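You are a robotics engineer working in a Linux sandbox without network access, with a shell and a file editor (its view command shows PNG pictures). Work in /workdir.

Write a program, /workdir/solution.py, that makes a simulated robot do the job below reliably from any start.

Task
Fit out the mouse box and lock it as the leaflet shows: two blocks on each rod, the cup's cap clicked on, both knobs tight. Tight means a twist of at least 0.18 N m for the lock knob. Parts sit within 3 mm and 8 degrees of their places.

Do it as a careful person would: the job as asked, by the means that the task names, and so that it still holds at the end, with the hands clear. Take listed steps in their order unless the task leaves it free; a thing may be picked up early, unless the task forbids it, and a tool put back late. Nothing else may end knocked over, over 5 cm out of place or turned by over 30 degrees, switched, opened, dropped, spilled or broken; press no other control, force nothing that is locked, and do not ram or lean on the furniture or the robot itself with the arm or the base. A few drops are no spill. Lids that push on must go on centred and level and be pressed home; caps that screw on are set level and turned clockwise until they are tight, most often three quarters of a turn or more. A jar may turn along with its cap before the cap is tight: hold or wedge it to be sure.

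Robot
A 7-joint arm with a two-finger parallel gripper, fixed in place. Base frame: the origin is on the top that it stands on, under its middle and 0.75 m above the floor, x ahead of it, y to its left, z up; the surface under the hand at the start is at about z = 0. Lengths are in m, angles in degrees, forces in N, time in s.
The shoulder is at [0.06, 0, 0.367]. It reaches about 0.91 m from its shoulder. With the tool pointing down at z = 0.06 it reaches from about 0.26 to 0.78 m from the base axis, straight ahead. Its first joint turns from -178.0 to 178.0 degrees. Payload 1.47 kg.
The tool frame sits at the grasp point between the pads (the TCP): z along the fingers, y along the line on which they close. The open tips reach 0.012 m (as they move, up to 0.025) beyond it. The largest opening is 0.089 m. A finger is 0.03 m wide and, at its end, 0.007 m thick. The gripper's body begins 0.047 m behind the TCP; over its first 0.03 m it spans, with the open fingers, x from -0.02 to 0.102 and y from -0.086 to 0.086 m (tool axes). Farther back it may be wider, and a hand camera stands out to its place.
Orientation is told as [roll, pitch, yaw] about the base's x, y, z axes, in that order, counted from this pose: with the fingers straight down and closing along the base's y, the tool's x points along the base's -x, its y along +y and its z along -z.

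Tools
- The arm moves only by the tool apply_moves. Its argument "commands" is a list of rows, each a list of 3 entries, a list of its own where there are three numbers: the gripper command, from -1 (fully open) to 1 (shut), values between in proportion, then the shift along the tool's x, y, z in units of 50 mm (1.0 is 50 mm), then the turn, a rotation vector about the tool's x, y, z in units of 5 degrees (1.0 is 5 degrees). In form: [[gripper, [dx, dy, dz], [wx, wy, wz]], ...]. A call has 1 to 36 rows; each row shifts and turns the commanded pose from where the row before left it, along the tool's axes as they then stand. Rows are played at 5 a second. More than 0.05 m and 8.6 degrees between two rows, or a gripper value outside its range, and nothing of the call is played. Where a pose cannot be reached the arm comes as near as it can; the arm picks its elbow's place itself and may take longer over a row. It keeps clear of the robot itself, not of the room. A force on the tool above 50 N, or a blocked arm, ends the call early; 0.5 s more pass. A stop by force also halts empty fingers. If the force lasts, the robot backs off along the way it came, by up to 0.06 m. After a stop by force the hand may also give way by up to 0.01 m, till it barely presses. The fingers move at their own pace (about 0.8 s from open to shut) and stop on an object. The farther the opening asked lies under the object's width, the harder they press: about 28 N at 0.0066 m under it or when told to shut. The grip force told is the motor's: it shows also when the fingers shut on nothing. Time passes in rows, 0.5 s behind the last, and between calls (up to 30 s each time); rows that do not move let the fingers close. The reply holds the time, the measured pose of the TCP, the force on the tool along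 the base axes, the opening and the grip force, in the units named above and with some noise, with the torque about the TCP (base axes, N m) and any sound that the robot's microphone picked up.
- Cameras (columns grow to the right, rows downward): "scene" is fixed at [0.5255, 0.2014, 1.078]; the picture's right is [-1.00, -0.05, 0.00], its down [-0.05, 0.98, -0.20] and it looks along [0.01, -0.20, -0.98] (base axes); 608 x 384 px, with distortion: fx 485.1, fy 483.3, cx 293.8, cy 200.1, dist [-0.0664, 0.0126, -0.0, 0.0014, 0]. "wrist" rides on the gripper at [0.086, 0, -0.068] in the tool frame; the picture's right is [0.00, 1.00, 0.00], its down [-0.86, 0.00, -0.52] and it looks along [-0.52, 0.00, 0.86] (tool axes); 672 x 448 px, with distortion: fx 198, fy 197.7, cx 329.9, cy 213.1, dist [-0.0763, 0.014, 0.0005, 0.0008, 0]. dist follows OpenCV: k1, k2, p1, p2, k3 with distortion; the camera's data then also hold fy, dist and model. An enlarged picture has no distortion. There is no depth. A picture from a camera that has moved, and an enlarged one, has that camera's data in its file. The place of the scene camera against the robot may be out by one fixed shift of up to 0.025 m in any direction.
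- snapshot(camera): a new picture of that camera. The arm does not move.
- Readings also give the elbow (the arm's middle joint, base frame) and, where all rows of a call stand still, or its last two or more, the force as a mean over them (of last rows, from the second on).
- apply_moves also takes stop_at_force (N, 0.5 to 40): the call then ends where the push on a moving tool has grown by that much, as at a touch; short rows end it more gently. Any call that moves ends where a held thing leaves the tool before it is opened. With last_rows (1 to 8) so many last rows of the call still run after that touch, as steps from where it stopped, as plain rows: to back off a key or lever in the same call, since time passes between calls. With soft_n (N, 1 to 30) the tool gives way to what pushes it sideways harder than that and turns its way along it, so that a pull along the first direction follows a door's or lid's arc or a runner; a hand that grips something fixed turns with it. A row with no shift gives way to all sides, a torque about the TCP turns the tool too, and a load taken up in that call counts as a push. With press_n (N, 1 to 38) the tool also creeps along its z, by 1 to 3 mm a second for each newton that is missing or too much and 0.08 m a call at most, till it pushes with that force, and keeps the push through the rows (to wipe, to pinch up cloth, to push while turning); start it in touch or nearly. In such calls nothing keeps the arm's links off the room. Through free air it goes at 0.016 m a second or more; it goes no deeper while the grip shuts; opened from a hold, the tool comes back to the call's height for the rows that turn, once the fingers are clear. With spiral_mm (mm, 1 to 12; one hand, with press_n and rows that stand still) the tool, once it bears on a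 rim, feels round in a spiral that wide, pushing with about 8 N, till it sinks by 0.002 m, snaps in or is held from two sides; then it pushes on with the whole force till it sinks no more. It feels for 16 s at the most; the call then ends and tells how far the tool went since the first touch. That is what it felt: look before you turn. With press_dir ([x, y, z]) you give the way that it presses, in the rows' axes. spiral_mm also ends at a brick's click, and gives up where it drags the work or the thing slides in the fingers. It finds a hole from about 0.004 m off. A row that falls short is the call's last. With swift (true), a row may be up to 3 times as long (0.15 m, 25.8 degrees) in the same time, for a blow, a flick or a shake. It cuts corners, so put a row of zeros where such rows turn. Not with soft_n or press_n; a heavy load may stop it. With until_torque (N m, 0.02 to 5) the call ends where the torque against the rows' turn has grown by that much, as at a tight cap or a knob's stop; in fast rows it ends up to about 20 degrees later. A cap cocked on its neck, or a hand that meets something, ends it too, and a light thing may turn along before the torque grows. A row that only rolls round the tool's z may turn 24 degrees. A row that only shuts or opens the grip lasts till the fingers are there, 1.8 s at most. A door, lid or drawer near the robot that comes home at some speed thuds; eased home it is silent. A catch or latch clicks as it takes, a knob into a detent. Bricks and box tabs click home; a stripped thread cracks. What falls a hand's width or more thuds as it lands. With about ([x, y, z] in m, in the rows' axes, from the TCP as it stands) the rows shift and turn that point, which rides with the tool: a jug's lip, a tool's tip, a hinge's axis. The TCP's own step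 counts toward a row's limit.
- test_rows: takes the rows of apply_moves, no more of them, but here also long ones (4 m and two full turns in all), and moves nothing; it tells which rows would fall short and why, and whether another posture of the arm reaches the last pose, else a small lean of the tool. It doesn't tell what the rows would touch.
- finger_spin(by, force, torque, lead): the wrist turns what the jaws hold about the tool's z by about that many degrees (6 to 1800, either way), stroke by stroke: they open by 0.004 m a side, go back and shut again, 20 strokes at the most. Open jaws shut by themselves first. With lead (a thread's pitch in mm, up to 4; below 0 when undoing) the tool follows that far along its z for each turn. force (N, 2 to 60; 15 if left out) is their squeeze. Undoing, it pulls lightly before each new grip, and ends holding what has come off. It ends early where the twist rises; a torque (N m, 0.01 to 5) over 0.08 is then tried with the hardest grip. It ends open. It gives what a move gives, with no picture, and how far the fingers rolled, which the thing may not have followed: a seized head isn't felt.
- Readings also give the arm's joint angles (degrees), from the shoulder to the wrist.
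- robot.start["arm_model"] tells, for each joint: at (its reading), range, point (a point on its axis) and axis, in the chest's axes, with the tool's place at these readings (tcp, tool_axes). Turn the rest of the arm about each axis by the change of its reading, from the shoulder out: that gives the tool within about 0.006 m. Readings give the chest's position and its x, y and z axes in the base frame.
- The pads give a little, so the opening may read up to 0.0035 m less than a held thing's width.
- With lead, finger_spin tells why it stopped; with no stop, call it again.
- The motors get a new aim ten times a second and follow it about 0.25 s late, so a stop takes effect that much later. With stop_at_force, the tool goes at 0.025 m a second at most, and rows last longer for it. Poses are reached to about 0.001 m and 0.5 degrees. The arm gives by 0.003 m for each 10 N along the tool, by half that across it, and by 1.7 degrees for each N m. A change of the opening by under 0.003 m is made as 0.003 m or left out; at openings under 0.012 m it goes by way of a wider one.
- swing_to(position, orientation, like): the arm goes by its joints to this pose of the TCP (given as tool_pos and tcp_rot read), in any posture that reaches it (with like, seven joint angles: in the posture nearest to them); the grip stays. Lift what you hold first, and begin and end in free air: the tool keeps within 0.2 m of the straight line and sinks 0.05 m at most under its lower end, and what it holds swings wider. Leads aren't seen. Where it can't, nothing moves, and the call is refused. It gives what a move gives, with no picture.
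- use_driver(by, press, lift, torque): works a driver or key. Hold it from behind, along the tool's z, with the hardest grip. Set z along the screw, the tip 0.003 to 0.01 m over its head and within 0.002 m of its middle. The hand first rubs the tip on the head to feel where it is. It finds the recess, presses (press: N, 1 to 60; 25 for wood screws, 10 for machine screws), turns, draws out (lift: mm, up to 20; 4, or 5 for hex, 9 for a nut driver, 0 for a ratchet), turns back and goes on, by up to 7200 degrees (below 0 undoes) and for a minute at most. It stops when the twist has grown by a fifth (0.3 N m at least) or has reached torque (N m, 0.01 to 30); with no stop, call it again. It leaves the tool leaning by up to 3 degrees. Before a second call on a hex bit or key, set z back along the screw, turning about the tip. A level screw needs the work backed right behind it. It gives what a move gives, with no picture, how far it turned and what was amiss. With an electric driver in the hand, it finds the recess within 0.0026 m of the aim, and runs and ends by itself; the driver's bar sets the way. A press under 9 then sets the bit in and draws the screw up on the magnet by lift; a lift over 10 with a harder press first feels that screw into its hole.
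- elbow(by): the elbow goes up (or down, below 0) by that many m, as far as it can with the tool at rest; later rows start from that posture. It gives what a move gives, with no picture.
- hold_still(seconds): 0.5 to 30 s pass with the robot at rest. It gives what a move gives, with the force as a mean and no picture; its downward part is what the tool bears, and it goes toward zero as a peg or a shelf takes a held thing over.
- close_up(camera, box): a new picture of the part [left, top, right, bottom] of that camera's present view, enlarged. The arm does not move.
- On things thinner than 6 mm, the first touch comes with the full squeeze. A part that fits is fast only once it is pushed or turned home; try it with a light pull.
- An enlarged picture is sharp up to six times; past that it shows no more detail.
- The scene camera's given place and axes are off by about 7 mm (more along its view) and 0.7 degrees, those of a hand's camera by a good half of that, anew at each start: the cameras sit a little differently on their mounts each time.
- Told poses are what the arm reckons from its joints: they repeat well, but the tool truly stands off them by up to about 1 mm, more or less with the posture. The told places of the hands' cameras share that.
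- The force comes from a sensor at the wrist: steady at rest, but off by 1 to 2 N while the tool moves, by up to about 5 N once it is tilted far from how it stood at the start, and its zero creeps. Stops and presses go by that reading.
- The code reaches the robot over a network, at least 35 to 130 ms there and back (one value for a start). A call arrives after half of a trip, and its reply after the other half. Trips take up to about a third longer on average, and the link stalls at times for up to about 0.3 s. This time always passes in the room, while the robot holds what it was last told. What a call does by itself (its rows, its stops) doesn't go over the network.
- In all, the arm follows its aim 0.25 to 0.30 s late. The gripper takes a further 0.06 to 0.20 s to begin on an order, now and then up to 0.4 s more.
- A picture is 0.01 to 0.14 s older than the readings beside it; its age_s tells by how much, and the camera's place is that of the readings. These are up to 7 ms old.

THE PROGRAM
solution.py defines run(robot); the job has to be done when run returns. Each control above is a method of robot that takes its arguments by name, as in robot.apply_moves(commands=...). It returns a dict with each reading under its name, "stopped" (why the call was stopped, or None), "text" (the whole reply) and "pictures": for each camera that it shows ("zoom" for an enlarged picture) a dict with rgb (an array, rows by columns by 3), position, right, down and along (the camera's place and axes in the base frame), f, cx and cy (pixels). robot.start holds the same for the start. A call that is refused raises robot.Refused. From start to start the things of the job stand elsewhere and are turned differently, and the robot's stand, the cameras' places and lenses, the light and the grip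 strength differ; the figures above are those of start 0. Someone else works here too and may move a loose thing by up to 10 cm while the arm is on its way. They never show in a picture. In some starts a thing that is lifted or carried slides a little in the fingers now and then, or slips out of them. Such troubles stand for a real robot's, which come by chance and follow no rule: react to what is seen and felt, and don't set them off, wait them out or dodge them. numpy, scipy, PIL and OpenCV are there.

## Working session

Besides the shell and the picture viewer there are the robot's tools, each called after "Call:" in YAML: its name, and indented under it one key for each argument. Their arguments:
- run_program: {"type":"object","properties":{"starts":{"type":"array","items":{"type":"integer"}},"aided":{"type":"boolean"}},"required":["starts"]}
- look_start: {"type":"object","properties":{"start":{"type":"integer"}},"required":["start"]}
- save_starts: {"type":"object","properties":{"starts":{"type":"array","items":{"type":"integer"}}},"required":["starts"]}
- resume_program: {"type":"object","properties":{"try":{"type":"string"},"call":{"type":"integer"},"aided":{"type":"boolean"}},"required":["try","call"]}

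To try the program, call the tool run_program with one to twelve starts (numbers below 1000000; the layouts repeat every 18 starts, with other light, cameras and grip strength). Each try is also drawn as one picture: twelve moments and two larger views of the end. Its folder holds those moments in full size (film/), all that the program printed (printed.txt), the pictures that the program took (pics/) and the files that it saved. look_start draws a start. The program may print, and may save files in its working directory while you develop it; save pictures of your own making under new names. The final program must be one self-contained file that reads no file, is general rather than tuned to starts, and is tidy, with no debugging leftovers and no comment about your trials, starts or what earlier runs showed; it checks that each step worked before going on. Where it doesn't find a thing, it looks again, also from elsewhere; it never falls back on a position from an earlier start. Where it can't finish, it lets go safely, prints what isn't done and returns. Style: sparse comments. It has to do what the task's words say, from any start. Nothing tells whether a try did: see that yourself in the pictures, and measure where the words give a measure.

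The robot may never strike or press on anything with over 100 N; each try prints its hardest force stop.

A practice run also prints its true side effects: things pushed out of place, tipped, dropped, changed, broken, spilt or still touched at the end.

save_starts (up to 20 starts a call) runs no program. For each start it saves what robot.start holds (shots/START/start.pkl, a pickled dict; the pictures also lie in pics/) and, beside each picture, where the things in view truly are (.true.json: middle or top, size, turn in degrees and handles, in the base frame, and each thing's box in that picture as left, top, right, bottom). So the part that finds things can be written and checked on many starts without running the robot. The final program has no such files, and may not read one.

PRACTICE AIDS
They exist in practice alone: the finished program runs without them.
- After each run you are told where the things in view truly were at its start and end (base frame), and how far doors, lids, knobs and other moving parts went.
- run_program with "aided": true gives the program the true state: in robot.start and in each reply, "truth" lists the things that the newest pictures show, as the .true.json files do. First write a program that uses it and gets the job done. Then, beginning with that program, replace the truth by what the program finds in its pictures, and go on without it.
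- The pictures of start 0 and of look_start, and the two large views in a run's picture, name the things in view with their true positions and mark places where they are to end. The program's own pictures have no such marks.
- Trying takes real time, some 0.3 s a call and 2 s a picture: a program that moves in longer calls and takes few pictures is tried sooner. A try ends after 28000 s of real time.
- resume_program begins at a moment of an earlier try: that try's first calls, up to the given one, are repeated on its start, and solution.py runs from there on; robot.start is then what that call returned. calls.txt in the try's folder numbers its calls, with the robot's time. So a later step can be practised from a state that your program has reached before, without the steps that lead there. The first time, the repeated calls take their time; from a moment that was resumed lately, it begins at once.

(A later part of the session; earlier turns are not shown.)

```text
truly, parts that move: blue cold water paddle turns from 0 (shut) to 20 (open) degrees: -0 at the start, -0 to -0 on the way, -0 at the end; red hot water paddle turns from 0 (shut) to 20 (open) degrees: -0 at the start, -0 to -0 on the way, -0 at the end; spray bottle trigger turns from 0 (shut) to 20 (open) degrees: -0 at the start, -0 to -0 on the way, -0 at the end
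0.17 ] -> [0.2378, 0.1219, 0.1706] [0.3, 0.2, -105.1] F [0.1, 0.1, -0.1] T [-0.01, 0.03, 0.0] gap 0.0397 0.0 t 288.6  
go [0.239  0.122  0.0908] -> [0.2382, 0.122, 0.0908] [0.1, -0.1, -105.2] F [0.3, 0.1, -0.1] T [0.01, 0.05, 0.01] gap 0.0397 0.1 t 289.9  
go [0.239  0.122  0.0358] -> [0.2385, 0.1217, 0.0364] [0.2, 0.0, -105.2] F [0.4, 0.0, -0.2] T [0.0, 0.06, 0.0] gap 0.0397 0.1 t 292.8  
grip 0 -> [0.2384, 0.1218, 0.0363] [0.2, 0.0, -105.2] F [0.3, 0.0, -0.1] T [0.0, 0.06, 0.0] gap 0.0272 20.9 t 294.1  ['mean force: [0.35, -0.01, -0.11]']
HAND gripped lock knob [ 0.4  0.4 22.3] tilt 1 yaw -135.0 gap 0.0272 20.9
go [0.239  0.122  0.0658] -> [0.2381, 0.1213, 0.0662] [0.2, 0.0, -105.2] F [0.3, 0.0, -0.4] T [0.0, 0.05, 0.0] gap 0.0272 21.0 t 295.4  
go [0.239  0.122  0.1358] -> [0.2388, 0.1218, 0.1364] [0.2, 0.0, -105.2] F [0.5, 0.2, -0.3] T [-0.03, 0.07, 0.0] gap 0.0272 21.3 t 296.4  
HAND lifted lock knob [ 0.2  0.1 22.4] tilt 1 yaw -135.0 gap 0.0272 21.3
go [0.4102 0.2191 0.1403] -> [0.4102, 0.2197, 0.1405] [0.0, 0.0, -135.1] F [0.1, 0.1, -0.7] T [-0.01, 0.01, 0.0] gap 0.0272 20.9 t 298.2  
go [0.4102 0.2191 0.1403] -> [0.4097, 0.2193, 0.1405] [0.0, 0.1, -135.1] F [0.2, 0.0, -0.3] T [0.0, 0.03, 0.01] gap 0.0272 20.8 t 299.0  ['mean force: [0.19, 0.0, -0.31]']
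HAND above lock knob [-0.   0.4 22.5] tilt 1 yaw -165.0 gap 0.0272 20.8
go [0.4102 0.2191 0.1323] -> [0.4101, 0.2191, 0.132] [0.0, 0.1, -135.1] F [0.3, 0.1, -0.2] T [0.0, 0.03, 0.0] gap 0.0272 21.1 t 300.0  
go [0.4102 0.2191 0.1153] -> [0.4102, 0.2191, 0.1218] [0.0, 0.1, -135.0] F [0.2, 0.2, 0.3] T [-0.02, 0.03, 0.01] gap 0.0269 20.9 t 301.7 stopped in row 5: the force on the tool changed by as much as was asked; the commanded pose now lies on the row's line, as far along as the tool got ["stopped in row 5: the force on the tool changed by as much as was asked; the commanded pose now lies on the row's line, as far along as the tool got"]
SHORT lock knob 0.5 0
HAND down lock knob [-0.3 -0.1 22.8] tilt 0 yaw -165.0 gap 0.0269 20.9
grip 0.039 -> [0.4102, 0.2191, 0.1218] [0.0, 0.1, -135.0] F [0.2, 0.0, 0.1] T [-0.01, 0.03, 0.0] gap 0.0397 0.1 t 303.0  ['mean force: [0.21, 0.01, 0.09]']
go [0.4102 0.2191 0.15  ] -> [0.4097, 0.2187, 0.1504] [0.0, 0.2, -135.0] F [0.4, 0.1, -0.3] T [-0.02, 0.06, -0.01] gap 0.0397 0.1 t 303.9  
PLACED lock knob [([-0.12, 0.0, 0.099], 0)]
go [0.4102 0.2191 0.17  ] -> [0.4103, 0.2184, 0.1698] [0.0, 0.2, -135.1] F [0.4, -0.1, -0.1] T [0.0, 0.06, -0.01] gap 0.0397 0.1 t 304.8

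start 11: the program ran to its end; ended at 280 s after 255 calls; force stops 0; side effects: none; picture: runs/011_start11/film.png
truly, at the start (base frame, m): baffle middle [0.433, 0.454, 0.03], turned -135.0 degrees; bait rod middle [0.417, 0.12, 0.029], turned -135.0 degrees; bait block middle [0.311, 0.296, 0.013], turned 129.0 degrees; bait block middle [0.257, 0.263, 0.013], turned 134.0 degrees; baffle middle [0.345, 0.366, 0.03], turned -135.0 degrees; bait rod middle [0.378, 0.081, 0.029], turned -135.0 degrees; bait block middle [0.289, 0.226, 0.013], turned 77.0 degrees; bait block middle [0.316, 0.145, 0.013], turned -50.0 degrees; lure cup middle [0.353, 0.436, 0.018], turned 119.0 degrees; box lid middle [0.65, 0.509, 0.017], turned -45.0 degrees; lock knob middle [0.316, 0.076, 0.014], turned -47.0 degrees; lock knob middle [0.21, 0.083, 0.012], turned 159.0 degrees; vented cap middle [0.223, 0.201, 0.01], turned -56.0 degrees; leaflet middle [0.491, -0.032, 0.133], turned -135.0 degrees; blue cold water paddle middle [0.776, 0.14, 0.2], turned to -0.0 degrees (shut 0.0, open 20.0); mouse box middle [0.495, 0.304, 0.051], turned -135.0 degrees
truly, at the end (base frame, m): box lid middle [0.495, 0.304, 0.093], turned -135.0 degrees; lock knob middle [0.58, 0.389, 0.099], turned -136.0 degrees; lock knob middle [0.21, 0.083, 0.012], turned 159.0 degrees; mouse box middle [0.495, 0.304, 0.051], turned -135.0 degrees; mouse box kit board middle [0.463, 0.336, 0.01], turned -135.0 degrees; blue cold water paddle middle [0.776, 0.14, 0.2], turned to -0.0 degrees (shut 0.0, open 20.0)
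truly, parts that move: blue cold water paddle turns from 0 (shut) to 20 (open) degrees: -0 at the start, -0 to -0 on the way, -0 at the end; red hot water paddle turns from 0 (shut) to 20 (open) degrees: -0 at the start, -0 to -0 on the way, -0 at the end
.3, 0.2, 0.1] T [-0.02, -0.06, 0.01] gap 0.0392 0.0 t 261.0  
grip 0 -> [0.3161, 0.0752, 0.0368] [-0.4, -0.1, -45.2] F [-0.4, 0.2, 0.0] T [-0.03, -0.08, 0.01] gap 0.0272 27.6 t 262.2  ['mean force: [-0.48, 0.07, 0.08]']
HAND gripped lock knob [ 0.7 -0.8 22.8] tilt 1 yaw -46.0 gap 0.0272 27.6
go [0.316  0.076  0.0658] -> [0.3157, 0.0759, 0.0673] [-0.4, -0.1, -45.2] F [-0.5, 0.3, -0.2] T [-0.03, -0.07, 0.01] gap 0.0272 28.2 t 263.4  
go [0.316  0.076  0.1358] -> [0.3163, 0.0757, 0.1371] [-0.4, -0.1, -45.1] F [-0.4, 0.3, -0.1] T [-0.05, -0.07, 0.0] gap 0.0272 27.8 t 265.1  
HAND lifted lock knob [-0.2 -0.5 23.1] tilt 1 yaw -46.0 gap 0.0272 27.8
go [0.5799 0.3888 0.1403] -> [0.5802, 0.3881, 0.1394] [0.3, -0.4, -135.1] F [-0.3, 0.3, -0.3] T [-0.03, -0.05, 0.02] gap 0.0272 28.0 t 268.4  
go [0.5799 0.3888 0.1403] -> [0.5803, 0.3882, 0.1402] [0.2, -0.3, -135.0] F [-0.4, 0.1, -0.4] T [-0.02, -0.07, 0.01] gap 0.0272 28.2 t 269.2  ['mean force: [-0.42, 0.12, -0.37]']
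HAND above lock knob [-0.2 -1.6 23.2] tilt 0 yaw -136.0 gap 0.0272 28.2
go [0.5799 0.3888 0.1323] -> [0.5806, 0.3885, 0.1311] [0.2, -0.3, -135.0] F [-0.6, 0.0, -0.3] T [0.01, -0.09, 0.01] gap 0.0272 27.9 t 270.1  
go [0.5799 0.3888 0.1153] -> [0.5805, 0.3888, 0.1226] [0.2, -0.3, -135.0] F [-0.2, 0.2, 0.6] T [-0.01, -0.11, -0.02] gap 0.0272 27.4 t 271.7 stopped in row 5: the force on the tool changed by as much as was asked; the commanded pose now lies on the row's line, as far along as the tool got ["stopped in row 5: the force on the tool changed by as much as was asked; the commanded pose now lies on the row's line, as far along as the tool got"]
SHORT lock knob 1.3 0
HAND down lock knob [-0.1 -0.6 23.6] tilt 0 yaw -136.0 gap 0.0272 27.4
grip 0.039 -> [0.5798, 0.3881, 0.1224] [0.2, -0.3, -135.0] F [-0.4, 0.0, 0.0] T [0.0, -0.07, 0.02] gap 0.0392 0.2 t 272.9  ['mean force: [-0.27, 0.23, 0.15]']
go [0.5805 0.3888 0.15  ] -> [0.5795, 0.3886, 0.15] [0.2, -0.3, -135.0] F [-0.6, 0.6, -0.2] T [-0.06, -0.09, 0.01] gap 0.0392 0.0 t 273.8  
PLACED lock knob [([0.12, 0.0, 0.099], 0)]
go [0.5805 0.3888 0.17  ] -> [0.5806, 0.3878, 0.1703] [0.2, -0.2, -135.0] F [-0.5, -0.1, 0.0] T [0.02, -0.09, 0.01] gap 0.0392 0.1 t 274.8  
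go [0.3395 0.1484 0.25  ] -> [0.3394, 0.1475, 0.2503] [0.1, 0.3, -44.9] F [-0.3, -0.2, -0.1] T [0.04, -0.05, 0.01] gap 0.0392 0.1 t 277.8  
go [0.4456 0.3959 0.25  ] -> [0.4457, 0.3962, 0.2499] [-0.3, 0.1, -45.1] F [-0.2, -0.3, 0.0] T [0.04, -0.04, 0.02] gap 0.0392 0.1 t 279.6  
NONE lock knob

start 12: the program ran to its end; ended at 320 s after 258 calls; force stops 0; side effects: spray tipped; spray was pushed out of place; jug was pushed out of place; picture: runs/011_start12/film.png
truly, at the start (base frame, m): baffle middle [0.397, 0.419, 0.03], turned -135.0 degrees; bait rod middle [0.382, 0.085, 0.029], turned -135.0 degrees; bait block middle [0.332, 0.397, 0.013], turned -24.0 degrees; bait block middle [0.301, 0.255, 0.013], turned -43.0 degrees; baffle middle [0.31, 0.331, 0.03], turned -135.0 degrees; bait rod middle [0.343, 0.046, 0.029], turned -135.0 degrees; bait block middle [0.236, 0.177, 0.013], turned 39.0 degrees; bait block middle [0.348, 0.132, 0.013], turned 33.0 degrees; lure cup middle [0.204, 0.277, 0.018], turned -90.0 degrees; box lid middle [0.615, 0.474, 0.017], turned -45.0 degrees; lock knob middle [0.299, 0.057, 0.014], turned -125.0 degrees; lock knob middle [0.269, 0.098, 0.014], turned 74.0 degrees; vented cap middle [0.234, 0.03, 0.01], turned 68.0 degrees; blue cold water paddle middle [0.741, 0.105, 0.2], turned to -0.0 degrees (shut 0.0, open 20.0); leaflet middle [0.456, -0.067, 0.133], turned -135.0 degrees; red hot water paddle middle [0.816, 0.175, 0.2], turned to -0.0 degrees (shut 0.0, open 20.0)
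truly, at the end (base frame, m): bait block middle [0.348, 0.132, 0.013], turned 33.0 degrees; box lid middle [0.459, 0.27, 0.093], turned -135.0 degrees; lock knob middle [0.544, 0.354, 0.099], turned 145.0 degrees; lock knob middle [0.375, 0.184, 0.099], turned -16.0 degrees; vented cap middle [0.234, 0.03, 0.01], turned 68.0 degrees; mouse box middle [0.46, 0.269, 0.051], turned -135.0 degrees; mouse box kit board middle [0.428, 0.301, 0.01], turned -135.0 degrees; leaflet middle [0.456, -0.067, 0.133], turned -135.0 degrees; blue cold water paddle middle [0.741, 0.105, 0.2], turned to -0.0 degrees (shut 0.0, open 20.0); old toothbrush middle [0.156, -0.099, 0.008], turned -131.0 degrees; red hot water paddle middle [0.816, 0.175, 0.2], turned to -0.0 degrees (shut 0.0, open 20.0)
truly, parts that move: blue cold water paddle turns from 0 (shut) to 20 (open) degrees: -0 at the start, -0 to -0 on the way, -0 at the end; red hot water paddle turns from 0 (shut) to 20 (open) degrees: -0 at the start, -0 to -0 on the way, -0 at the end; spray bottle trigger turns from 0 (shut) to 20 (open) degrees: -0 at the start, -0 to -0 on the way, -0 at the end
7] F [0.1, -0.3, -0.4] T [0.03, 0.01, -0.02] gap 0.0272 27.8 t 310.2  ['hardest press of base, trunk or arm so far: 56 N', 'stops so far: 3']
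go [0.3757 0.1851 0.1153] -> [0.3747, 0.1859, 0.1288] [-0.2, -0.2, -134.6] F [0.0, 0.2, 0.2] T [-0.01, 0.01, -0.01] gap 0.0272 27.8 t 311.5 stopped in row 4: the force on the tool changed by as much as was asked; the commanded pose now lies on the row's line, as far along as the tool got ['hardest press of base, trunk or arm so far: 56 N', 'stops so far: 3', "stopped in row 4: the force on the tool changed by as much as was asked; the commanded pose now lies on the row's line, as far along as the tool got"]
SHORT lock knob 7.5 0
SPIRAL -> [0.3766, 0.1848, 0.1227] [0.3, -0.4, -135.2] F [0.1, 0.9, 0.4] T [-0.02, 0.03, -0.02] gap 0.0272 28.3 t 315.6 stopped in row 3: it sank and bears again, or is held from two sides; the commanded pose is now the measured one ['mean force: [0.09, -1.0, 7.25]', 'the tool went since the first touch: [0.0021, -0.0013, -0.006]', 'hardest press of base, trunk or arm so far: 56 N', 'stops so far: 3', 'stopped in row 3: it sank and bears again, or is held from two sides; the commanded pose is now the measured one']
go [0.3766 0.1848 0.1153] -> [0.3766, 0.1848, 0.1227] [0.3, -0.4, -135.2] F [0.4, 0.7, 0.5] T [-0.02, 0.06, -0.02] gap 0.0272 27.9 t 316.7 stopped in row 2: the force on the tool changed by as much as was asked; the commanded pose now lies on the row's line, as far along as the tool got ['hardest press of base, trunk or arm so far: 56 N', 'stops so far: 3', "stopped in row 2: the force on the tool changed by as much as was asked; the commanded pose now lies on the row's line, as far along as the tool got"]
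SHORT2 lock knob 1.4
HAND down lock knob [-1.5 -0.7 23.7] tilt 0 yaw -16.0 gap 0.0272 27.9
grip 0.039 -> [0.3766, 0.1847, 0.1226] [0.3, -0.4, -135.2] F [0.3, 0.2, -0.1] T [-0.03, 0.06, -0.01] gap 0.0392 0.0 t 318.1  ['mean force: [0.33, 0.28, -0.02]', 'hardest press of base, trunk or arm so far: 56 N', 'stops so far: 3']
go [0.3766 0.1848 0.15  ] -> [0.3767, 0.185, 0.1502] [0.3, -0.3, -135.2] F [0.1, -0.1, -0.4] T [0.0, 0.02, -0.02] gap 0.0392 0.1 t 319.0  ['hardest press of base, trunk or arm so far: 56 N', 'stops so far: 3']
PLACED lock knob [([-0.12, -0.0, 0.099], 0)]
go [0.3766 0.1848 0.17  ] -> [0.3763, 0.1847, 0.1701] [0.3, -0.3, -135.2] F [0.4, -0.1, -0.1] T [0.01, 0.06, -0.02] gap 0.0392 0.1 t 320.3  ['hardest press of base, trunk or arm so far: 56 N', 'stops so far: 3']

start 13: the program ran to its end; ended at 272 s after 242 calls; force stops 0; side effects: spray is still touched; picture: runs/011_start13/film.png
truly, at the start (base frame, m): baffle middle [0.397, 0.419, 0.03], turned -135.0 degrees; bait rod middle [0.382, 0.085, 0.029], turned -135.0 degrees; bait block middle [0.31, 0.117, 0.013], turned -152.0 degrees; bait block middle [0.175, 0.26, 0.013], turned 1.0 degrees; baffle middle [0.31, 0.331, 0.03], turned -135.0 degrees; bait rod middle [0.343, 0.046, 0.029], turned -135.0 degrees; bait block middle [0.296, 0.17, 0.013], turned -136.0 degrees; bait block middle [0.28, 0.361, 0.013], turned -167.0 degrees; lure cup middle [0.255, 0.204, 0.018], turned -9.0 degrees; box lid middle [0.615, 0.474, 0.017], turned -45.0 degrees; lock knob middle [0.26, 0.103, 0.014], turned -43.0 degrees; lock knob middle [0.189, 0.069, 0.014], turned -72.0 degrees; vented cap middle [0.203, 0.161, 0.01], turned -155.0 degrees; mouse box middle [0.46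, 0.269, 0.051], turned -135.0 degrees; mouse box kit board middle [0.428, 0.301, 0.01], turned -135.0 degrees; blue cold water paddle middle [0.741, 0.105, 0.2], turned to -0.0 degrees (shut 0.0, open 20.0)
truly, at the end (base frame, m): bait block middle [0.175, 0.26, 0.013], turned 1.0 degrees; box lid middle [0.459, 0.27, 0.093], turned -135.0 degrees; lock knob middle [0.26, 0.103, 0.014], turned -43.0 degrees; lock knob middle [0.19, 0.069, 0.014], turned -72.0 degrees; vented cap middle [0.203, 0.161, 0.01], turned -155.0 degrees; old toothbrush middle [0.156, -0.099, 0.008], turned -131.0 degrees; leaflet middle [0.456, -0.067, 0.133], turned -135.0 degrees; spray bottle trigger middle [0.052, -0.204, 0.225], turned to -0.0 degrees (shut 0.0, open 20.0); spray bottle middle [0.068, -0.237, 0.135], turned -63.0 degrees; mouse box middle [0.46, 0.269, 0.051], turned -135.0 degrees; mouse box kit board middle [0.428, 0.301, 0.01], turned -135.0 degrees
truly, parts that move: blue cold water paddle turns from 0 (shut) to 20 (open) degrees: -0 at the start, -0 to -0 on the way, -0 at the end; red hot water paddle turns from 0 (shut) to 20 (open) degrees: -0 at the start, -0 to -0 on the way, -0 at the end; spray bottle trigger turns from 0 (shut) to 20 (open) degrees: -0 at the start, -0 to -0 on the way, -0 at the end
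w the measured one']
go [0.189  0.069  0.0358] -> [0.2193, 0.041, 0.1701] [2.2, -2.5, -112.2] F [0.6, 0.4, 0.1] T [-0.06, 0.08, 0.01] gap 0.0393 0.1 t 264.6 stopped in row 1: the arm was blocked (forearm on something outside); the commanded pose is now the measured one ['out of reach, approached as far as the arm can: row 1 (row 1: joint 2, 4 at its end (1 is at the shoulder); short by 0.024 m and 0.0 degrees)', 'the forearm leant on something, up to 49 N', 'hardest press of base, trunk or arm so far: 45 N', 'stops so far: 7', 'stopped in row 1: the arm was blocked (forearm on something outside); the commanded pose is now the measured one']
grip 0 -> [0.2194, 0.0405, 0.1701] [2.3, -2.7, -112.3] F [0.5, 0.5, 0.1] T [-0.08, 0.07, 0.01] gap 0.0 22.1 t 266.1  ['mean force: [0.51, 0.47, 0.07]', 'the forearm leant on something, up to 21 N', 'hardest press of base, trunk or arm so far: 45 N', 'stops so far: 7']
HAND gripped lock knob [ 22.5 -44.2 153.6] tilt 0 yaw -72.0 gap 0.0 22.1
LOST lock knob -> [0.2194, 0.0405, 0.17] [2.3, -2.7, -112.3] F [0.5, 0.5, 0.1] T [-0.08, 0.07, 0.01] gap 0.0 22.4 t 267.9  ['mean force: [0.5, 0.44, 0.06]', 'the forearm leant on something, up to 9 N', 'hardest press of base, trunk or arm so far: 45 N', 'stops so far: 7']
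go [0.2193 0.041  0.2   ] -> [0.2192, 0.0413, 0.1998] [2.3, -2.4, -112.2] F [0.1, 0.4, -0.2] T [-0.06, -0.01, 0.0] gap 0.0 22.5 t 268.7  ['the forearm leant on something, up to 9 N', 'hardest press of base, trunk or arm so far: 45 N', 'stops so far: 7']
go [ 0.1585 -0.0198  0.16  ] -> [0.2143, 0.0278, 0.1959] [3.1, -3.5, -115.1] F [0.6, 0.2, 0.4] T [-0.02, 0.07, 0.0] gap 0.0 22.3 t 270.6 stopped in row 2: the arm was blocked (forearm on something outside); the commanded pose is now the measured one ['out of reach, approached as far as the arm can: row 1 (row 1: joint 2, 4 at its end (1 is at the shoulder); short by 0.009 m and 2.0 degrees)', 'the forearm leant on something, up to 57 N', 'hardest press of base, trunk or arm so far: 51 N', 'stops so far: 8', 'stopped in row 2: the arm was blocked (forearm on something outside); the commanded pose is now the measured one']
AT [-0.33106739  0.00872007  0.2       ]
LOST lock knob {(-0.258, 0.024, 0.014, 0, -88.0), (-0.332, 0.049, 0.014, 0, -117.0)}
grip 0.089 -> [0.2143, 0.0277, 0.1958] [3.1, -3.4, -115.1] F [0.6, 0.2, 0.3] T [-0.03, 0.07, 0.0] gap 0.0888 0.1 t 272.3  ['mean force: [0.62, 0.21, 0.4]', 'hardest press of base, trunk or arm so far: 51 N', 'stops so far: 8']

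start 14: the program ran to its end; ended at 294 s after 256 calls; force stops 0; side effects: none; picture: runs/011_start14/film.png
truly, at the start (base frame, m): baffle middle [0.627, 0.015, 0.03], turned 180.0 degrees; bait rod middle [0.38, -0.21, 0.029], turned 180.0 degrees; bait block middle [0.386, -0.107, 0.013], turned -116.0 degrees; bait block middle [0.43, -0.016, 0.013], turned -129.0 degrees; baffle middle [0.503, 0.015, 0.03], turned 180.0 degrees; bait rod middle [0.325, -0.21, 0.029], turned 180.0 degrees; bait block middle [0.318, -0.145, 0.013], turned 180.0 degrees; bait block middle [0.57, 0.069, 0.013], turned 8.0 degrees; lure cup middle [0.465, 0.054, 0.018], turned 116.0 degrees; box lid middle [0.82, -0.1, 0.017], turned -90.0 degrees; lock knob middle [0.27, -0.172, 0.014], turned 100.0 degrees; lock knob middle [0.205, -0.123, 0.012], turned -9.0 degrees; vented cap middle [0.298, -0.029, 0.01], turned 110.0 degrees
truly, at the end (base frame, m): box lid middle [0.566, -0.136, 0.093], turned -180.0 degrees; lock knob middle [0.685, -0.135, 0.099], turned 10.0 degrees; lock knob middle [0.205, -0.123, 0.012], turned -9.0 degrees; mouse box middle [0.565, -0.135, 0.051], turned 180.0 degrees; mouse box kit board middle [0.565, -0.09, 0.01], turned 180.0 degrees; blue cold water paddle middle [0.648, -0.45, 0.2], turned to -0.0 degrees (shut 0.0, open 20.0)
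truly, parts that move: blue cold water paddle turns from 0 (shut) to 20 (open) degrees: -0 at the start, -0 to -0 on the way, -0 at the end
0.03] gap 0.0397 0.0 t 275.2  
grip 0 -> [0.2689, -0.1721, 0.0365] [-0.1, 0.0, -90.1] F [-0.4, -0.2, -0.1] T [0.02, -0.07, -0.03] gap 0.028 23.5 t 276.4  ['mean force: [-0.44, -0.36, -0.08]']
HAND gripped lock knob [ 0.1  0.1 22.5] tilt 0 yaw 100.0 gap 0.028 23.5
go [ 0.27   -0.172   0.0658] -> [0.2687, -0.1722, 0.0662] [-0.1, 0.0, -90.1] F [-0.5, -0.3, -0.3] T [0.03, -0.08, -0.03] gap 0.028 23.7 t 277.8  
go [ 0.27   -0.172   0.1358] -> [0.2692, -0.1711, 0.1364] [-0.1, 0.0, -90.0] F [-0.3, -0.3, -0.2] T [0.03, -0.05, -0.02] gap 0.028 23.8 t 278.9  
HAND lifted lock knob [-0.9  0.8 22.4] tilt 0 yaw 100.0 gap 0.028 23.8
go [ 0.685  -0.135   0.1403] -> [0.6842, -0.1352, 0.14] [0.1, -0.2, -179.8] F [-0.4, 0.0, -0.1] T [-0.02, -0.07, -0.02] gap 0.028 23.9 t 282.2  
go [ 0.685  -0.135   0.1403] -> [0.6841, -0.1351, 0.1405] [0.2, -0.2, -179.8] F [-0.4, -0.2, -0.2] T [0.02, -0.08, -0.02] gap 0.028 23.3 t 283.2  ['mean force: [-0.5, -0.21, -0.2]']
HAND above lock knob [-0.  -0.2 22.5] tilt 0 yaw 11.0 gap 0.028 23.3
go [ 0.685  -0.135   0.1323] -> [0.6846, -0.1351, 0.132] [0.2, -0.2, -179.8] F [-0.4, -0.2, -0.1] T [0.02, -0.07, -0.02] gap 0.028 23.7 t 284.2  
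go [ 0.685  -0.135   0.1153] -> [0.6849, -0.1352, 0.1223] [0.2, -0.2, -179.8] F [-0.5, -0.4, 0.7] T [0.05, -0.1, -0.02] gap 0.028 23.9 t 285.9 stopped in row 5: the force on the tool changed by as much as was asked; the commanded pose now lies on the row's line, as far along as the tool got ["stopped in row 5: the force on the tool changed by as much as was asked; the commanded pose now lies on the row's line, as far along as the tool got"]
SHORT lock knob 1.0 0
HAND down lock knob [ 0.2 -0.3 23.3] tilt 0 yaw 10.0 gap 0.028 23.9
grip 0.039 -> [0.684, -0.1355, 0.1226] [0.2, -0.2, -179.8] F [-0.5, -0.2, 0.1] T [0.03, -0.09, -0.03] gap 0.0387 0.0 t 287.0  ['mean force: [-0.43, -0.36, 0.12]']
go [ 0.6849 -0.1352  0.15  ] -> [0.6837, -0.1354, 0.1499] [0.2, -0.2, -179.8] F [-0.8, 0.0, 0.0] T [-0.01, -0.11, -0.03] gap 0.0387 0.1 t 287.9  
PLACED lock knob [([0.12, 0.0, 0.099], 0)]
go [ 0.6849 -0.1352  0.17  ] -> [0.6841, -0.1349, 0.1698] [0.1, -0.2, -179.8] F [-0.7, -0.3, -0.1] T [0.03, -0.11, -0.02] gap 0.0387 0.0 t 288.8  
go [ 0.345 -0.135  0.25 ] -> [0.3436, -0.1335, 0.2496] [0.1, 0.0, -90.1] F [-0.4, -0.1, 0.1] T [0.01, -0.06, -0.03] gap 0.0387 0.1 t 291.9  
go [ 0.595 -0.035  0.25 ] -> [0.5949, -0.0341, 0.251] [-0.2, 0.1, -90.3] F [-0.2, -0.3, 0.0] T [0.03, -0.06, -0.03] gap 0.0387 0.2 t 293.9  
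NONE lock knob
```

```bash
cd /workdir; ls; ls runs; ls dev; for s in 2 3 4 5 6 8 9 10 11 12 13 14; do echo "== $s"; grep -E '^(LOST|MOVED|SHORT|NONE|SPIRAL|Trace|.*Error)' runs/011_start$s/printed.txt | cut -c1-200; done
```

```text
dev
pics
runs
shots
solution.py
start0
002_start1
003_start7
004_start7
005_start7
006_start7
007_start7
008_start7
009_start7
010_start0
010_start1
011_start10
011_start11
011_start12
011_start13
011_start14
011_start2
011_start3
011_start4
011_start5
011_start6
011_start8
011_start9
ba0.py
base.py
fit0.py
fit1.py
mont.py
out
pic.py
proto.py
proto2.py
proto3.py
rect.py
sheet.py
== 2
SHORT baffle -0.9 0
SHORT baffle -1.3 0
SHORT bait rod 9.0 0
SPIRAL -> [0.524, 0.2926, 0.0857] [3.2, -1.3, -45.2] F [-0.3, -0.3, 1.5] T [-0.02, -0.02, 0.0] gap 0.006 27.0 t 93.7 stopped in row 3: it sank and bears again, or is held from two sides; the commanded
SHORT2 bait rod -1.1
SHORT bait rod -0.9 0
SHORT bait block -0.2 0
LOST bait block -> [0.2461, 0.1402, 0.0862] [0.0, 0.0, -45.1] F [0.0, 0.0, -0.3] T [0.0, -0.01, -0.01] gap 0.0 22.4 t 144.5  ['mean force: [0.03, 0.05, -0.28]', 'stops so far: 1']
LOST bait block {(0.065, -0.03, 0.051, 0, 97.0), (-0.246, -0.03, 0.013, 0, -202.0), (-0.148, 0.116, 0.013, 0, 26.0), (-0.241, 0.06, 0.013, 0, 36.0)}
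SHORT bait block -0.8 0
SHORT bait block -6.2 0
SHORT lure cup -0.4 0
LOST vented cap -> [0.1758, 0.1845, 0.119] [-0.3, 0.3, -85.1] F [0.0, 0.1, -0.1] T [-0.01, -0.01, 0.01] gap 0.0 22.0 t 212.8  ['mean force: [-0.15, 0.14, 0.08]', 'stops so far: 1']
LOST vented cap {(-0.26, 0.14, 0.01, 0, -180.0)}
LOST box lid -> [0.5533, 0.3553, 0.1407] [0.3, 35.0, 175.4] F [-0.4, 0.2, 0.3] T [-0.01, -0.03, -0.02] gap 0.0 22.3 t 234.9  ['mean force: [-0.32, 0.26, 0.18]', 'stops so far: 1']
LOST box lid {(0.205, -0.038, 0.062, 18, -133.0)}
SHORT lock knob -0.0 0
LOST lock knob -> [0.2078, 0.0638, 0.1636] [-0.6, 0.1, -115.3] F [-0.1, 0.5, -0.2] T [-0.07, -0.02, 0.01] gap 0.0 20.0 t 266.8  ['mean force: [-0.24, 0.47, -0.23]', 'stops so far: 1']
LOST lock knob {(0.121, -0.0, 0.099, 0, -87.0), (-0.326, 0.033, 0.014, 0, -48.0)}
== 3
SHORT baffle -1.1 0
SHORT baffle -0.7 0
SHORT bait rod -0.3 0
SHORT bait rod 0.6 0
SHORT bait block 0.4 0
LOST bait block -> [0.329, 0.233, 0.0365] [-0.1, 0.1, -105.2] F [-0.5, -0.1, 0.1] T [0.02, -0.08, 0.01] gap 0.0 20.9 t 143.8  ['mean force: [-0.52, -0.1, 0.01]']
LOST bait block {(-0.129, 0.124, 0.013, 0, 7.0), (0.065, -0.03, 0.051, 0, -122.0), (-0.178, 0.192, 0.013, 0, -107.0), (-0.208, 0.002, 0.013, 0, -118.0)}
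SHORT bait block -0.3 0
SHORT bait block -5.5 0
SHORT lure cup 0.3 0
SHORT vented cap -5.4 0
SHORT lid 12.4
SHORT lock knob 2.9 0
SHORT lock knob 1.3 0
== 4
SHORT baffle -0.6 0
SHORT baffle -0.4 0
SHORT bait rod 1.0 0
SHORT bait rod -0.7 0
SHORT bait block -0.6 0
LOST bait block -> [0.4136, 0.4961, 0.0349] [-0.1, -0.1, -45.1] F [0.2, -0.1, -0.3] T [0.03, 0.03, 0.0] gap 0.0 22.4 t 144.9  ['mean force: [0.22, -0.05, -0.21]']
LOST bait block {(-0.21, -0.005, 0.013, 0, 92.0), (0.065, -0.03, 0.051, 0, -184.0), (0.141, 0.18, 0.013, 0, -212.0), (0.005, 0.185, 0.013, 0, 62.0)}
SHORT bait block 1.3 0
SHORT bait block -7.0 0
SHORT lure cup -0.9 0
SHORT vented cap -0.8 1
SHORT lid 16.0
SHORT lock knob 15.1 0
SPIRAL -> [0.5808, 0.3833, 0.1313] [-0.3, -0.4, -134.9] F [2.0, 2.0, 6.6] T [0.02, 0.08, 0.01] gap 0.0272 27.7 t 293.0  ['mean force: [1.13, 0.66, 7.38]', 'out of reach, approached as far as the arm c
SHORT2 lock knob 13.2
SHORT lock knob 5.5 0
SPIRAL -> [0.4087, 0.2181, 0.1223] [-0.2, 1.2, -135.0] F [1.1, 1.0, 5.6] T [-0.08, -0.03, 0.03] gap 0.0269 27.8 t 330.1  ['mean force: [-0.38, 0.81, 7.23]', 'the tool went since the first touch: [-0.0
SHORT2 lock knob 1.0
== 5
LOST baffle -> [0.4328, 0.4527, 0.0898] [-0.1, 0.0, -135.0] F [-0.1, 0.1, -0.3] T [-0.01, 0.0, 0.0] gap 0.0 17.8 t 41.3  ['mean force: [-0.1, 0.0, -0.09]']
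LOST baffle {(-0.062, 0.15, 0.03, 0, -180.0), (0.063, 0.149, 0.03, 2, -180.0)}
LOST baffle -> [0.3446, 0.3658, 0.0904] [0.0, 0.1, -135.0] F [0.0, -0.1, 0.2] T [0.01, 0.01, 0.0] gap 0.0 17.0 t 54.7  ['mean force: [-0.11, -0.14, 0.03]']
LOST baffle {(0.063, 0.149, 0.03, 2, -180.0), (-0.06, 0.149, 0.03, 2, -180.0)}
SHORT bait rod -1.4 0
LOST bait rod -> [0.4586, 0.2179, 0.1604] [-0.3, 0.0, -45.1] F [-0.2, 0.1, -0.2] T [-0.02, -0.02, 0.01] gap 0.0 18.1 t 90.8  ['mean force: [0.01, 0.01, -0.06]']
LOST bait rod {(-0.168, -0.029, 0.008, 90, -50.0), (0.065, -0.03, 0.055, 0, -157.0)}
LOST bait block -> [0.3781, 0.1866, 0.0699] [-0.3, 0.0, -44.8] F [0.0, 0.0, 0.3] T [0.0, 0.0, 0.01] gap 0.0 17.8 t 105.2  ['mean force: [0.02, 0.05, 0.22]']
LOST bait block {(-0.166, -0.001, 0.013, 0, -53.0), (-0.19, 0.179, 0.013, 0, 132.0), (-0.247, -0.01, 0.013, 0, -180.0), (-0.234, 0.045, 0.013, 0, -122.0)}
SHORT bait block 0.3 0
SHORT bait block -5.6 0
SHORT bait block -0.3 0
SHORT lure cup -0.9 0
SHORT vented cap -1.3 0
SHORT lid 10.1
LOST lock knob -> [0.5736, 0.3859, 0.136] [-0.1, -1.5, -134.0] F [-16.0, -10.9, 2.3] T [-0.17, 0.35, 0.68] gap 0.0148 22.1 t 249.1  ['mean force: [-16.21, -11.28, 2.56]']
LOST lock knob {(0.002, -0.008, 0.13, 12, -173.0), (0.088, -0.008, 0.176, 13, -173.0)}
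SHORT lock knob -5.1 0
== 6
SHORT baffle -0.8 0
SHORT baffle -1.4 0
SHORT bait rod -0.5 0
SHORT bait rod 10.4 0
SPIRAL -> [0.4995, -0.1649, 0.0852] [-0.3, 0.1, -90.1] F [-0.4, 0.4, 1.3] T [-0.02, 0.03, 0.0] gap 0.0059 26.6 t 110.2 stopped in row 3: it sank and bears again, or is held from two sides; the command
SHORT2 bait rod -1.5
LOST bait block -> [0.3795, -0.1454, 0.0453] [0.2, 0.1, -90.0] F [0.3, 0.1, 0.2] T [-0.01, 0.03, 0.01] gap 0.0 22.6 t 122.4  ['mean force: [0.31, 0.2, 0.2]']
LOST bait block {(-0.232, 0.204, 0.013, 0, 19.0), (-0.247, 0.052, 0.013, 0, 180.0), (-0.186, -0.01, 0.013, 0, 180.0), (0.138, 0.159, 0.013, 0, 13.0)}
SHORT bait block -2.7 0
SHORT bait block -5.8 0
SHORT bait block -0.9 0
SHORT lure cup 0.5 0
SHORT vented cap -4.3 0
LOST box lid -> [0.8199, -0.1005, 0.0697] [-0.3, 34.9, 179.8] F [0.3, 0.2, 0.0] T [-0.03, 0.03, -0.03] gap 0.0 22.3 t 246.3  ['mean force: [0.42, 0.23, 0.06]']
LOST box lid {(0.275, 0.094, 0.017, 0, -89.0)}
SHORT lock knob 4.6 0
SPIRAL -> [0.6848, -0.1352, 0.1213] [0.3, 0.6, -179.9] F [0.3, -0.2, 0.9] T [0.02, 0.04, 0.01] gap 0.0273 28.3 t 276.6 stopped in row 3: it sank and bears again, or is held from two sides; the command
SHORT2 lock knob -0.0
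SHORT lock knob 0.4 0
== 8
SHORT baffle -1.2 0
SHORT baffle 5.2 0
SPIRAL -> [0.4398, 0.2653, 0.0911] [-0.7, 0.2, -133.9] F [-1.6, 12.5, 6.9] T [-0.07, 0.22, -0.53] gap 0.0043 25.3 t 89.5  ['mean force: [-0.79, 0.59, 7.48]', 'the tool went since the first touch: [-0.
SHORT2 baffle 4.1
SHORT bait rod -1.1 0
SHORT bait rod -1.6 0
SHORT bait block -1.2 0
SHORT bait block 0.4 0
SHORT bait block -0.5 0
SHORT bait block -0.4 0
SHORT lure cup -1.2 0
SHORT vented cap 0.0 0
SHORT lid 0.6
SHORT lock knob -1.8 0
SHORT lock knob 0.6 0
== 9
SHORT baffle -1.6 0
SHORT baffle -0.8 0
LOST bait rod -> [0.5622, 0.3284, 0.16] [0.0, 0.0, -45.1] F [-0.1, 0.2, 0.2] T [-0.04, -0.03, 0.01] gap 0.0 22.1 t 87.3  ['mean force: [-0.12, 0.11, 0.23]']
LOST bait rod {(0.065, -0.023, 0.062, 21, -146.0), (-0.24, -0.075, 0.029, 0, -180.0)}
SHORT bait rod -1.2 0
SHORT bait block 2.5 0
SHORT bait block -1.3 0
SHORT bait block -5.6 0
SHORT bait block -0.1 0
SHORT lure cup -0.2 0
SHORT vented cap -0.8 1
SHORT lid -0.2
LOST lock knob -> [0.2795, 0.0414, 0.0615] [-0.3, 0.0, -45.0] F [0.2, 0.3, 0.4] T [-0.05, 0.02, 0.01] gap 0.0 22.4 t 271.2  ['mean force: [0.24, 0.24, 0.44]']
LOST lock knob {(-0.31, 0.052, 0.014, 0, -180.0), (-0.337, -0.034, 0.014, 0, -82.0)}
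SHORT lock knob 3.4 0
== 10
SHORT baffle -1.1 0
SHORT baffle -1.0 0
SHORT bait rod -1.0 0
SHORT bait rod -0.2 0
SHORT bait block -0.5 0
SHORT bait block -0.2 0
SHORT bait block 0.2 0
SHORT bait block -0.1 0
SHORT lure cup -0.2 0
SHORT vented cap -0.6 1
SHORT lid 0.0
SHORT lock knob -0.1 0
SHORT lock knob 0.5 0
== 11
SHORT baffle -1.2 0
SHORT baffle -1.0 0
SHORT bait rod -0.5 0
SHORT bait rod 0.1 0
SHORT bait block 0.7 0
SHORT bait block -0.4 0
SHORT bait block 0.4 0
SHORT bait block 0.8 0
SHORT lure cup 0.5 0
SHORT vented cap 0.2 1
SHORT lid 0.6
SHORT lock knob 1.3 0
NONE lock knob
== 12
SHORT baffle -0.8 0
SHORT baffle -1.1 0
SHORT bait rod -0.8 0
SHORT bait rod -0.3 0
SHORT bait block 1.1 0
SHORT bait block 0.9 0
SHORT bait block -0.4 0
LOST bait block -> [0.3474, 0.1329, 0.0544] [0.0, 0.1, -45.3] F [0.2, 0.2, -0.5] T [-0.03, 0.03, -0.01] gap 0.0 22.8 t 200.4  ['mean force: [0.26, 0.36, -0.49]']
LOST bait block {(-0.066, -0.03, 0.051, 0, -89.0), (-0.176, -0.018, 0.013, 0, -12.0), (0.065, -0.03, 0.067, 0, -6.0), (0.065, -0.031, 0.051, 0, 10.0)}
SHORT lure cup -1.4 0
LOST vented cap -> [0.2346, 0.0246, 0.1383] [0.4, -1.1, -125.1] F [-0.1, 0.1, -0.5] T [-0.03, -0.01, -0.01] gap 0.0 23.0 t 241.5  ['mean force: [-0.04, 0.19, -0.48]', 'the forearm leant on something, 
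LOST vented cap {(-0.328, -0.009, 0.01, 0, 23.0)}
SHORT lid 0.4
SHORT lock knob 1.5 0
SHORT lock knob 7.5 0
SPIRAL -> [0.3766, 0.1848, 0.1227] [0.3, -0.4, -135.2] F [0.1, 0.9, 0.4] T [-0.02, 0.03, -0.02] gap 0.0272 28.3 t 315.6 stopped in row 3: it sank and bears again, or is held from two sides; the comman
SHORT2 lock knob 1.4
== 13
SHORT baffle -1.2 0
SHORT baffle -2.1 0
SHORT bait rod -0.4 0
SHORT bait rod -1.0 0
SHORT bait block -0.5 0
LOST bait block -> [0.1744, 0.2587, 0.0663] [0.0, 0.2, -45.1] F [0.3, 0.1, 0.1] T [-0.02, 0.03, 0.01] gap 0.0 22.8 t 142.7  ['mean force: [0.27, 0.13, 0.06]']
LOST bait block {(0.066, -0.031, 0.051, 0, -216.0), (-0.186, 0.046, 0.013, 0, -181.0), (-0.208, 0.195, 0.013, 0, -44.0), (-0.062, 0.192, 0.013, 0, -212.0)}
SHORT bait block -0.0 0
SHORT bait block -5.8 0
SHORT lure cup 0.6 0
LOST vented cap -> [0.2022, 0.1615, 0.0631] [0.1, -0.2, -95.0] F [0.2, 0.0, 0.4] T [0.0, 0.02, 0.01] gap 0.0 20.2 t 215.8  ['mean force: [0.25, 0.03, 0.35]', 'stops so far: 2']
LOST vented cap {(-0.258, 0.105, 0.01, 0, -200.0)}
SHORT lid 5.8
LOST lock knob -> [0.2596, 0.1027, 0.084] [-0.2, 0.0, -45.0] F [0.5, 0.4, 0.3] T [-0.06, 0.05, 0.01] gap 0.0 22.9 t 255.0  ['mean force: [0.48, 0.48, 0.24]', 'stops so far: 3']
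LOST lock knob {(-0.258, 0.024, 0.014, 0, -88.0), (-0.332, 0.049, 0.014, 0, -117.0)}
LOST lock knob -> [0.2194, 0.0405, 0.17] [2.3, -2.7, -112.3] F [0.5, 0.5, 0.1] T [-0.08, 0.07, 0.01] gap 0.0 22.4 t 267.9  ['mean force: [0.5, 0.44, 0.06]', 'the forearm leant on something, up to 9 N'
LOST lock knob {(-0.258, 0.024, 0.014, 0, -88.0), (-0.332, 0.049, 0.014, 0, -117.0)}
== 14
SHORT baffle -0.3 0
SHORT baffle -0.5 0
SHORT bait rod -0.7 0
SHORT bait rod 0.4 0
SHORT bait block 0.5 0
SHORT bait block -1.0 0
SHORT bait block -0.2 0
SHORT bait block 0.1 0
SHORT lure cup 0.3 0
SHORT vented cap -0.9 0
SHORT lid -0.3
SHORT lock knob 1.0 0
NONE lock knob
```

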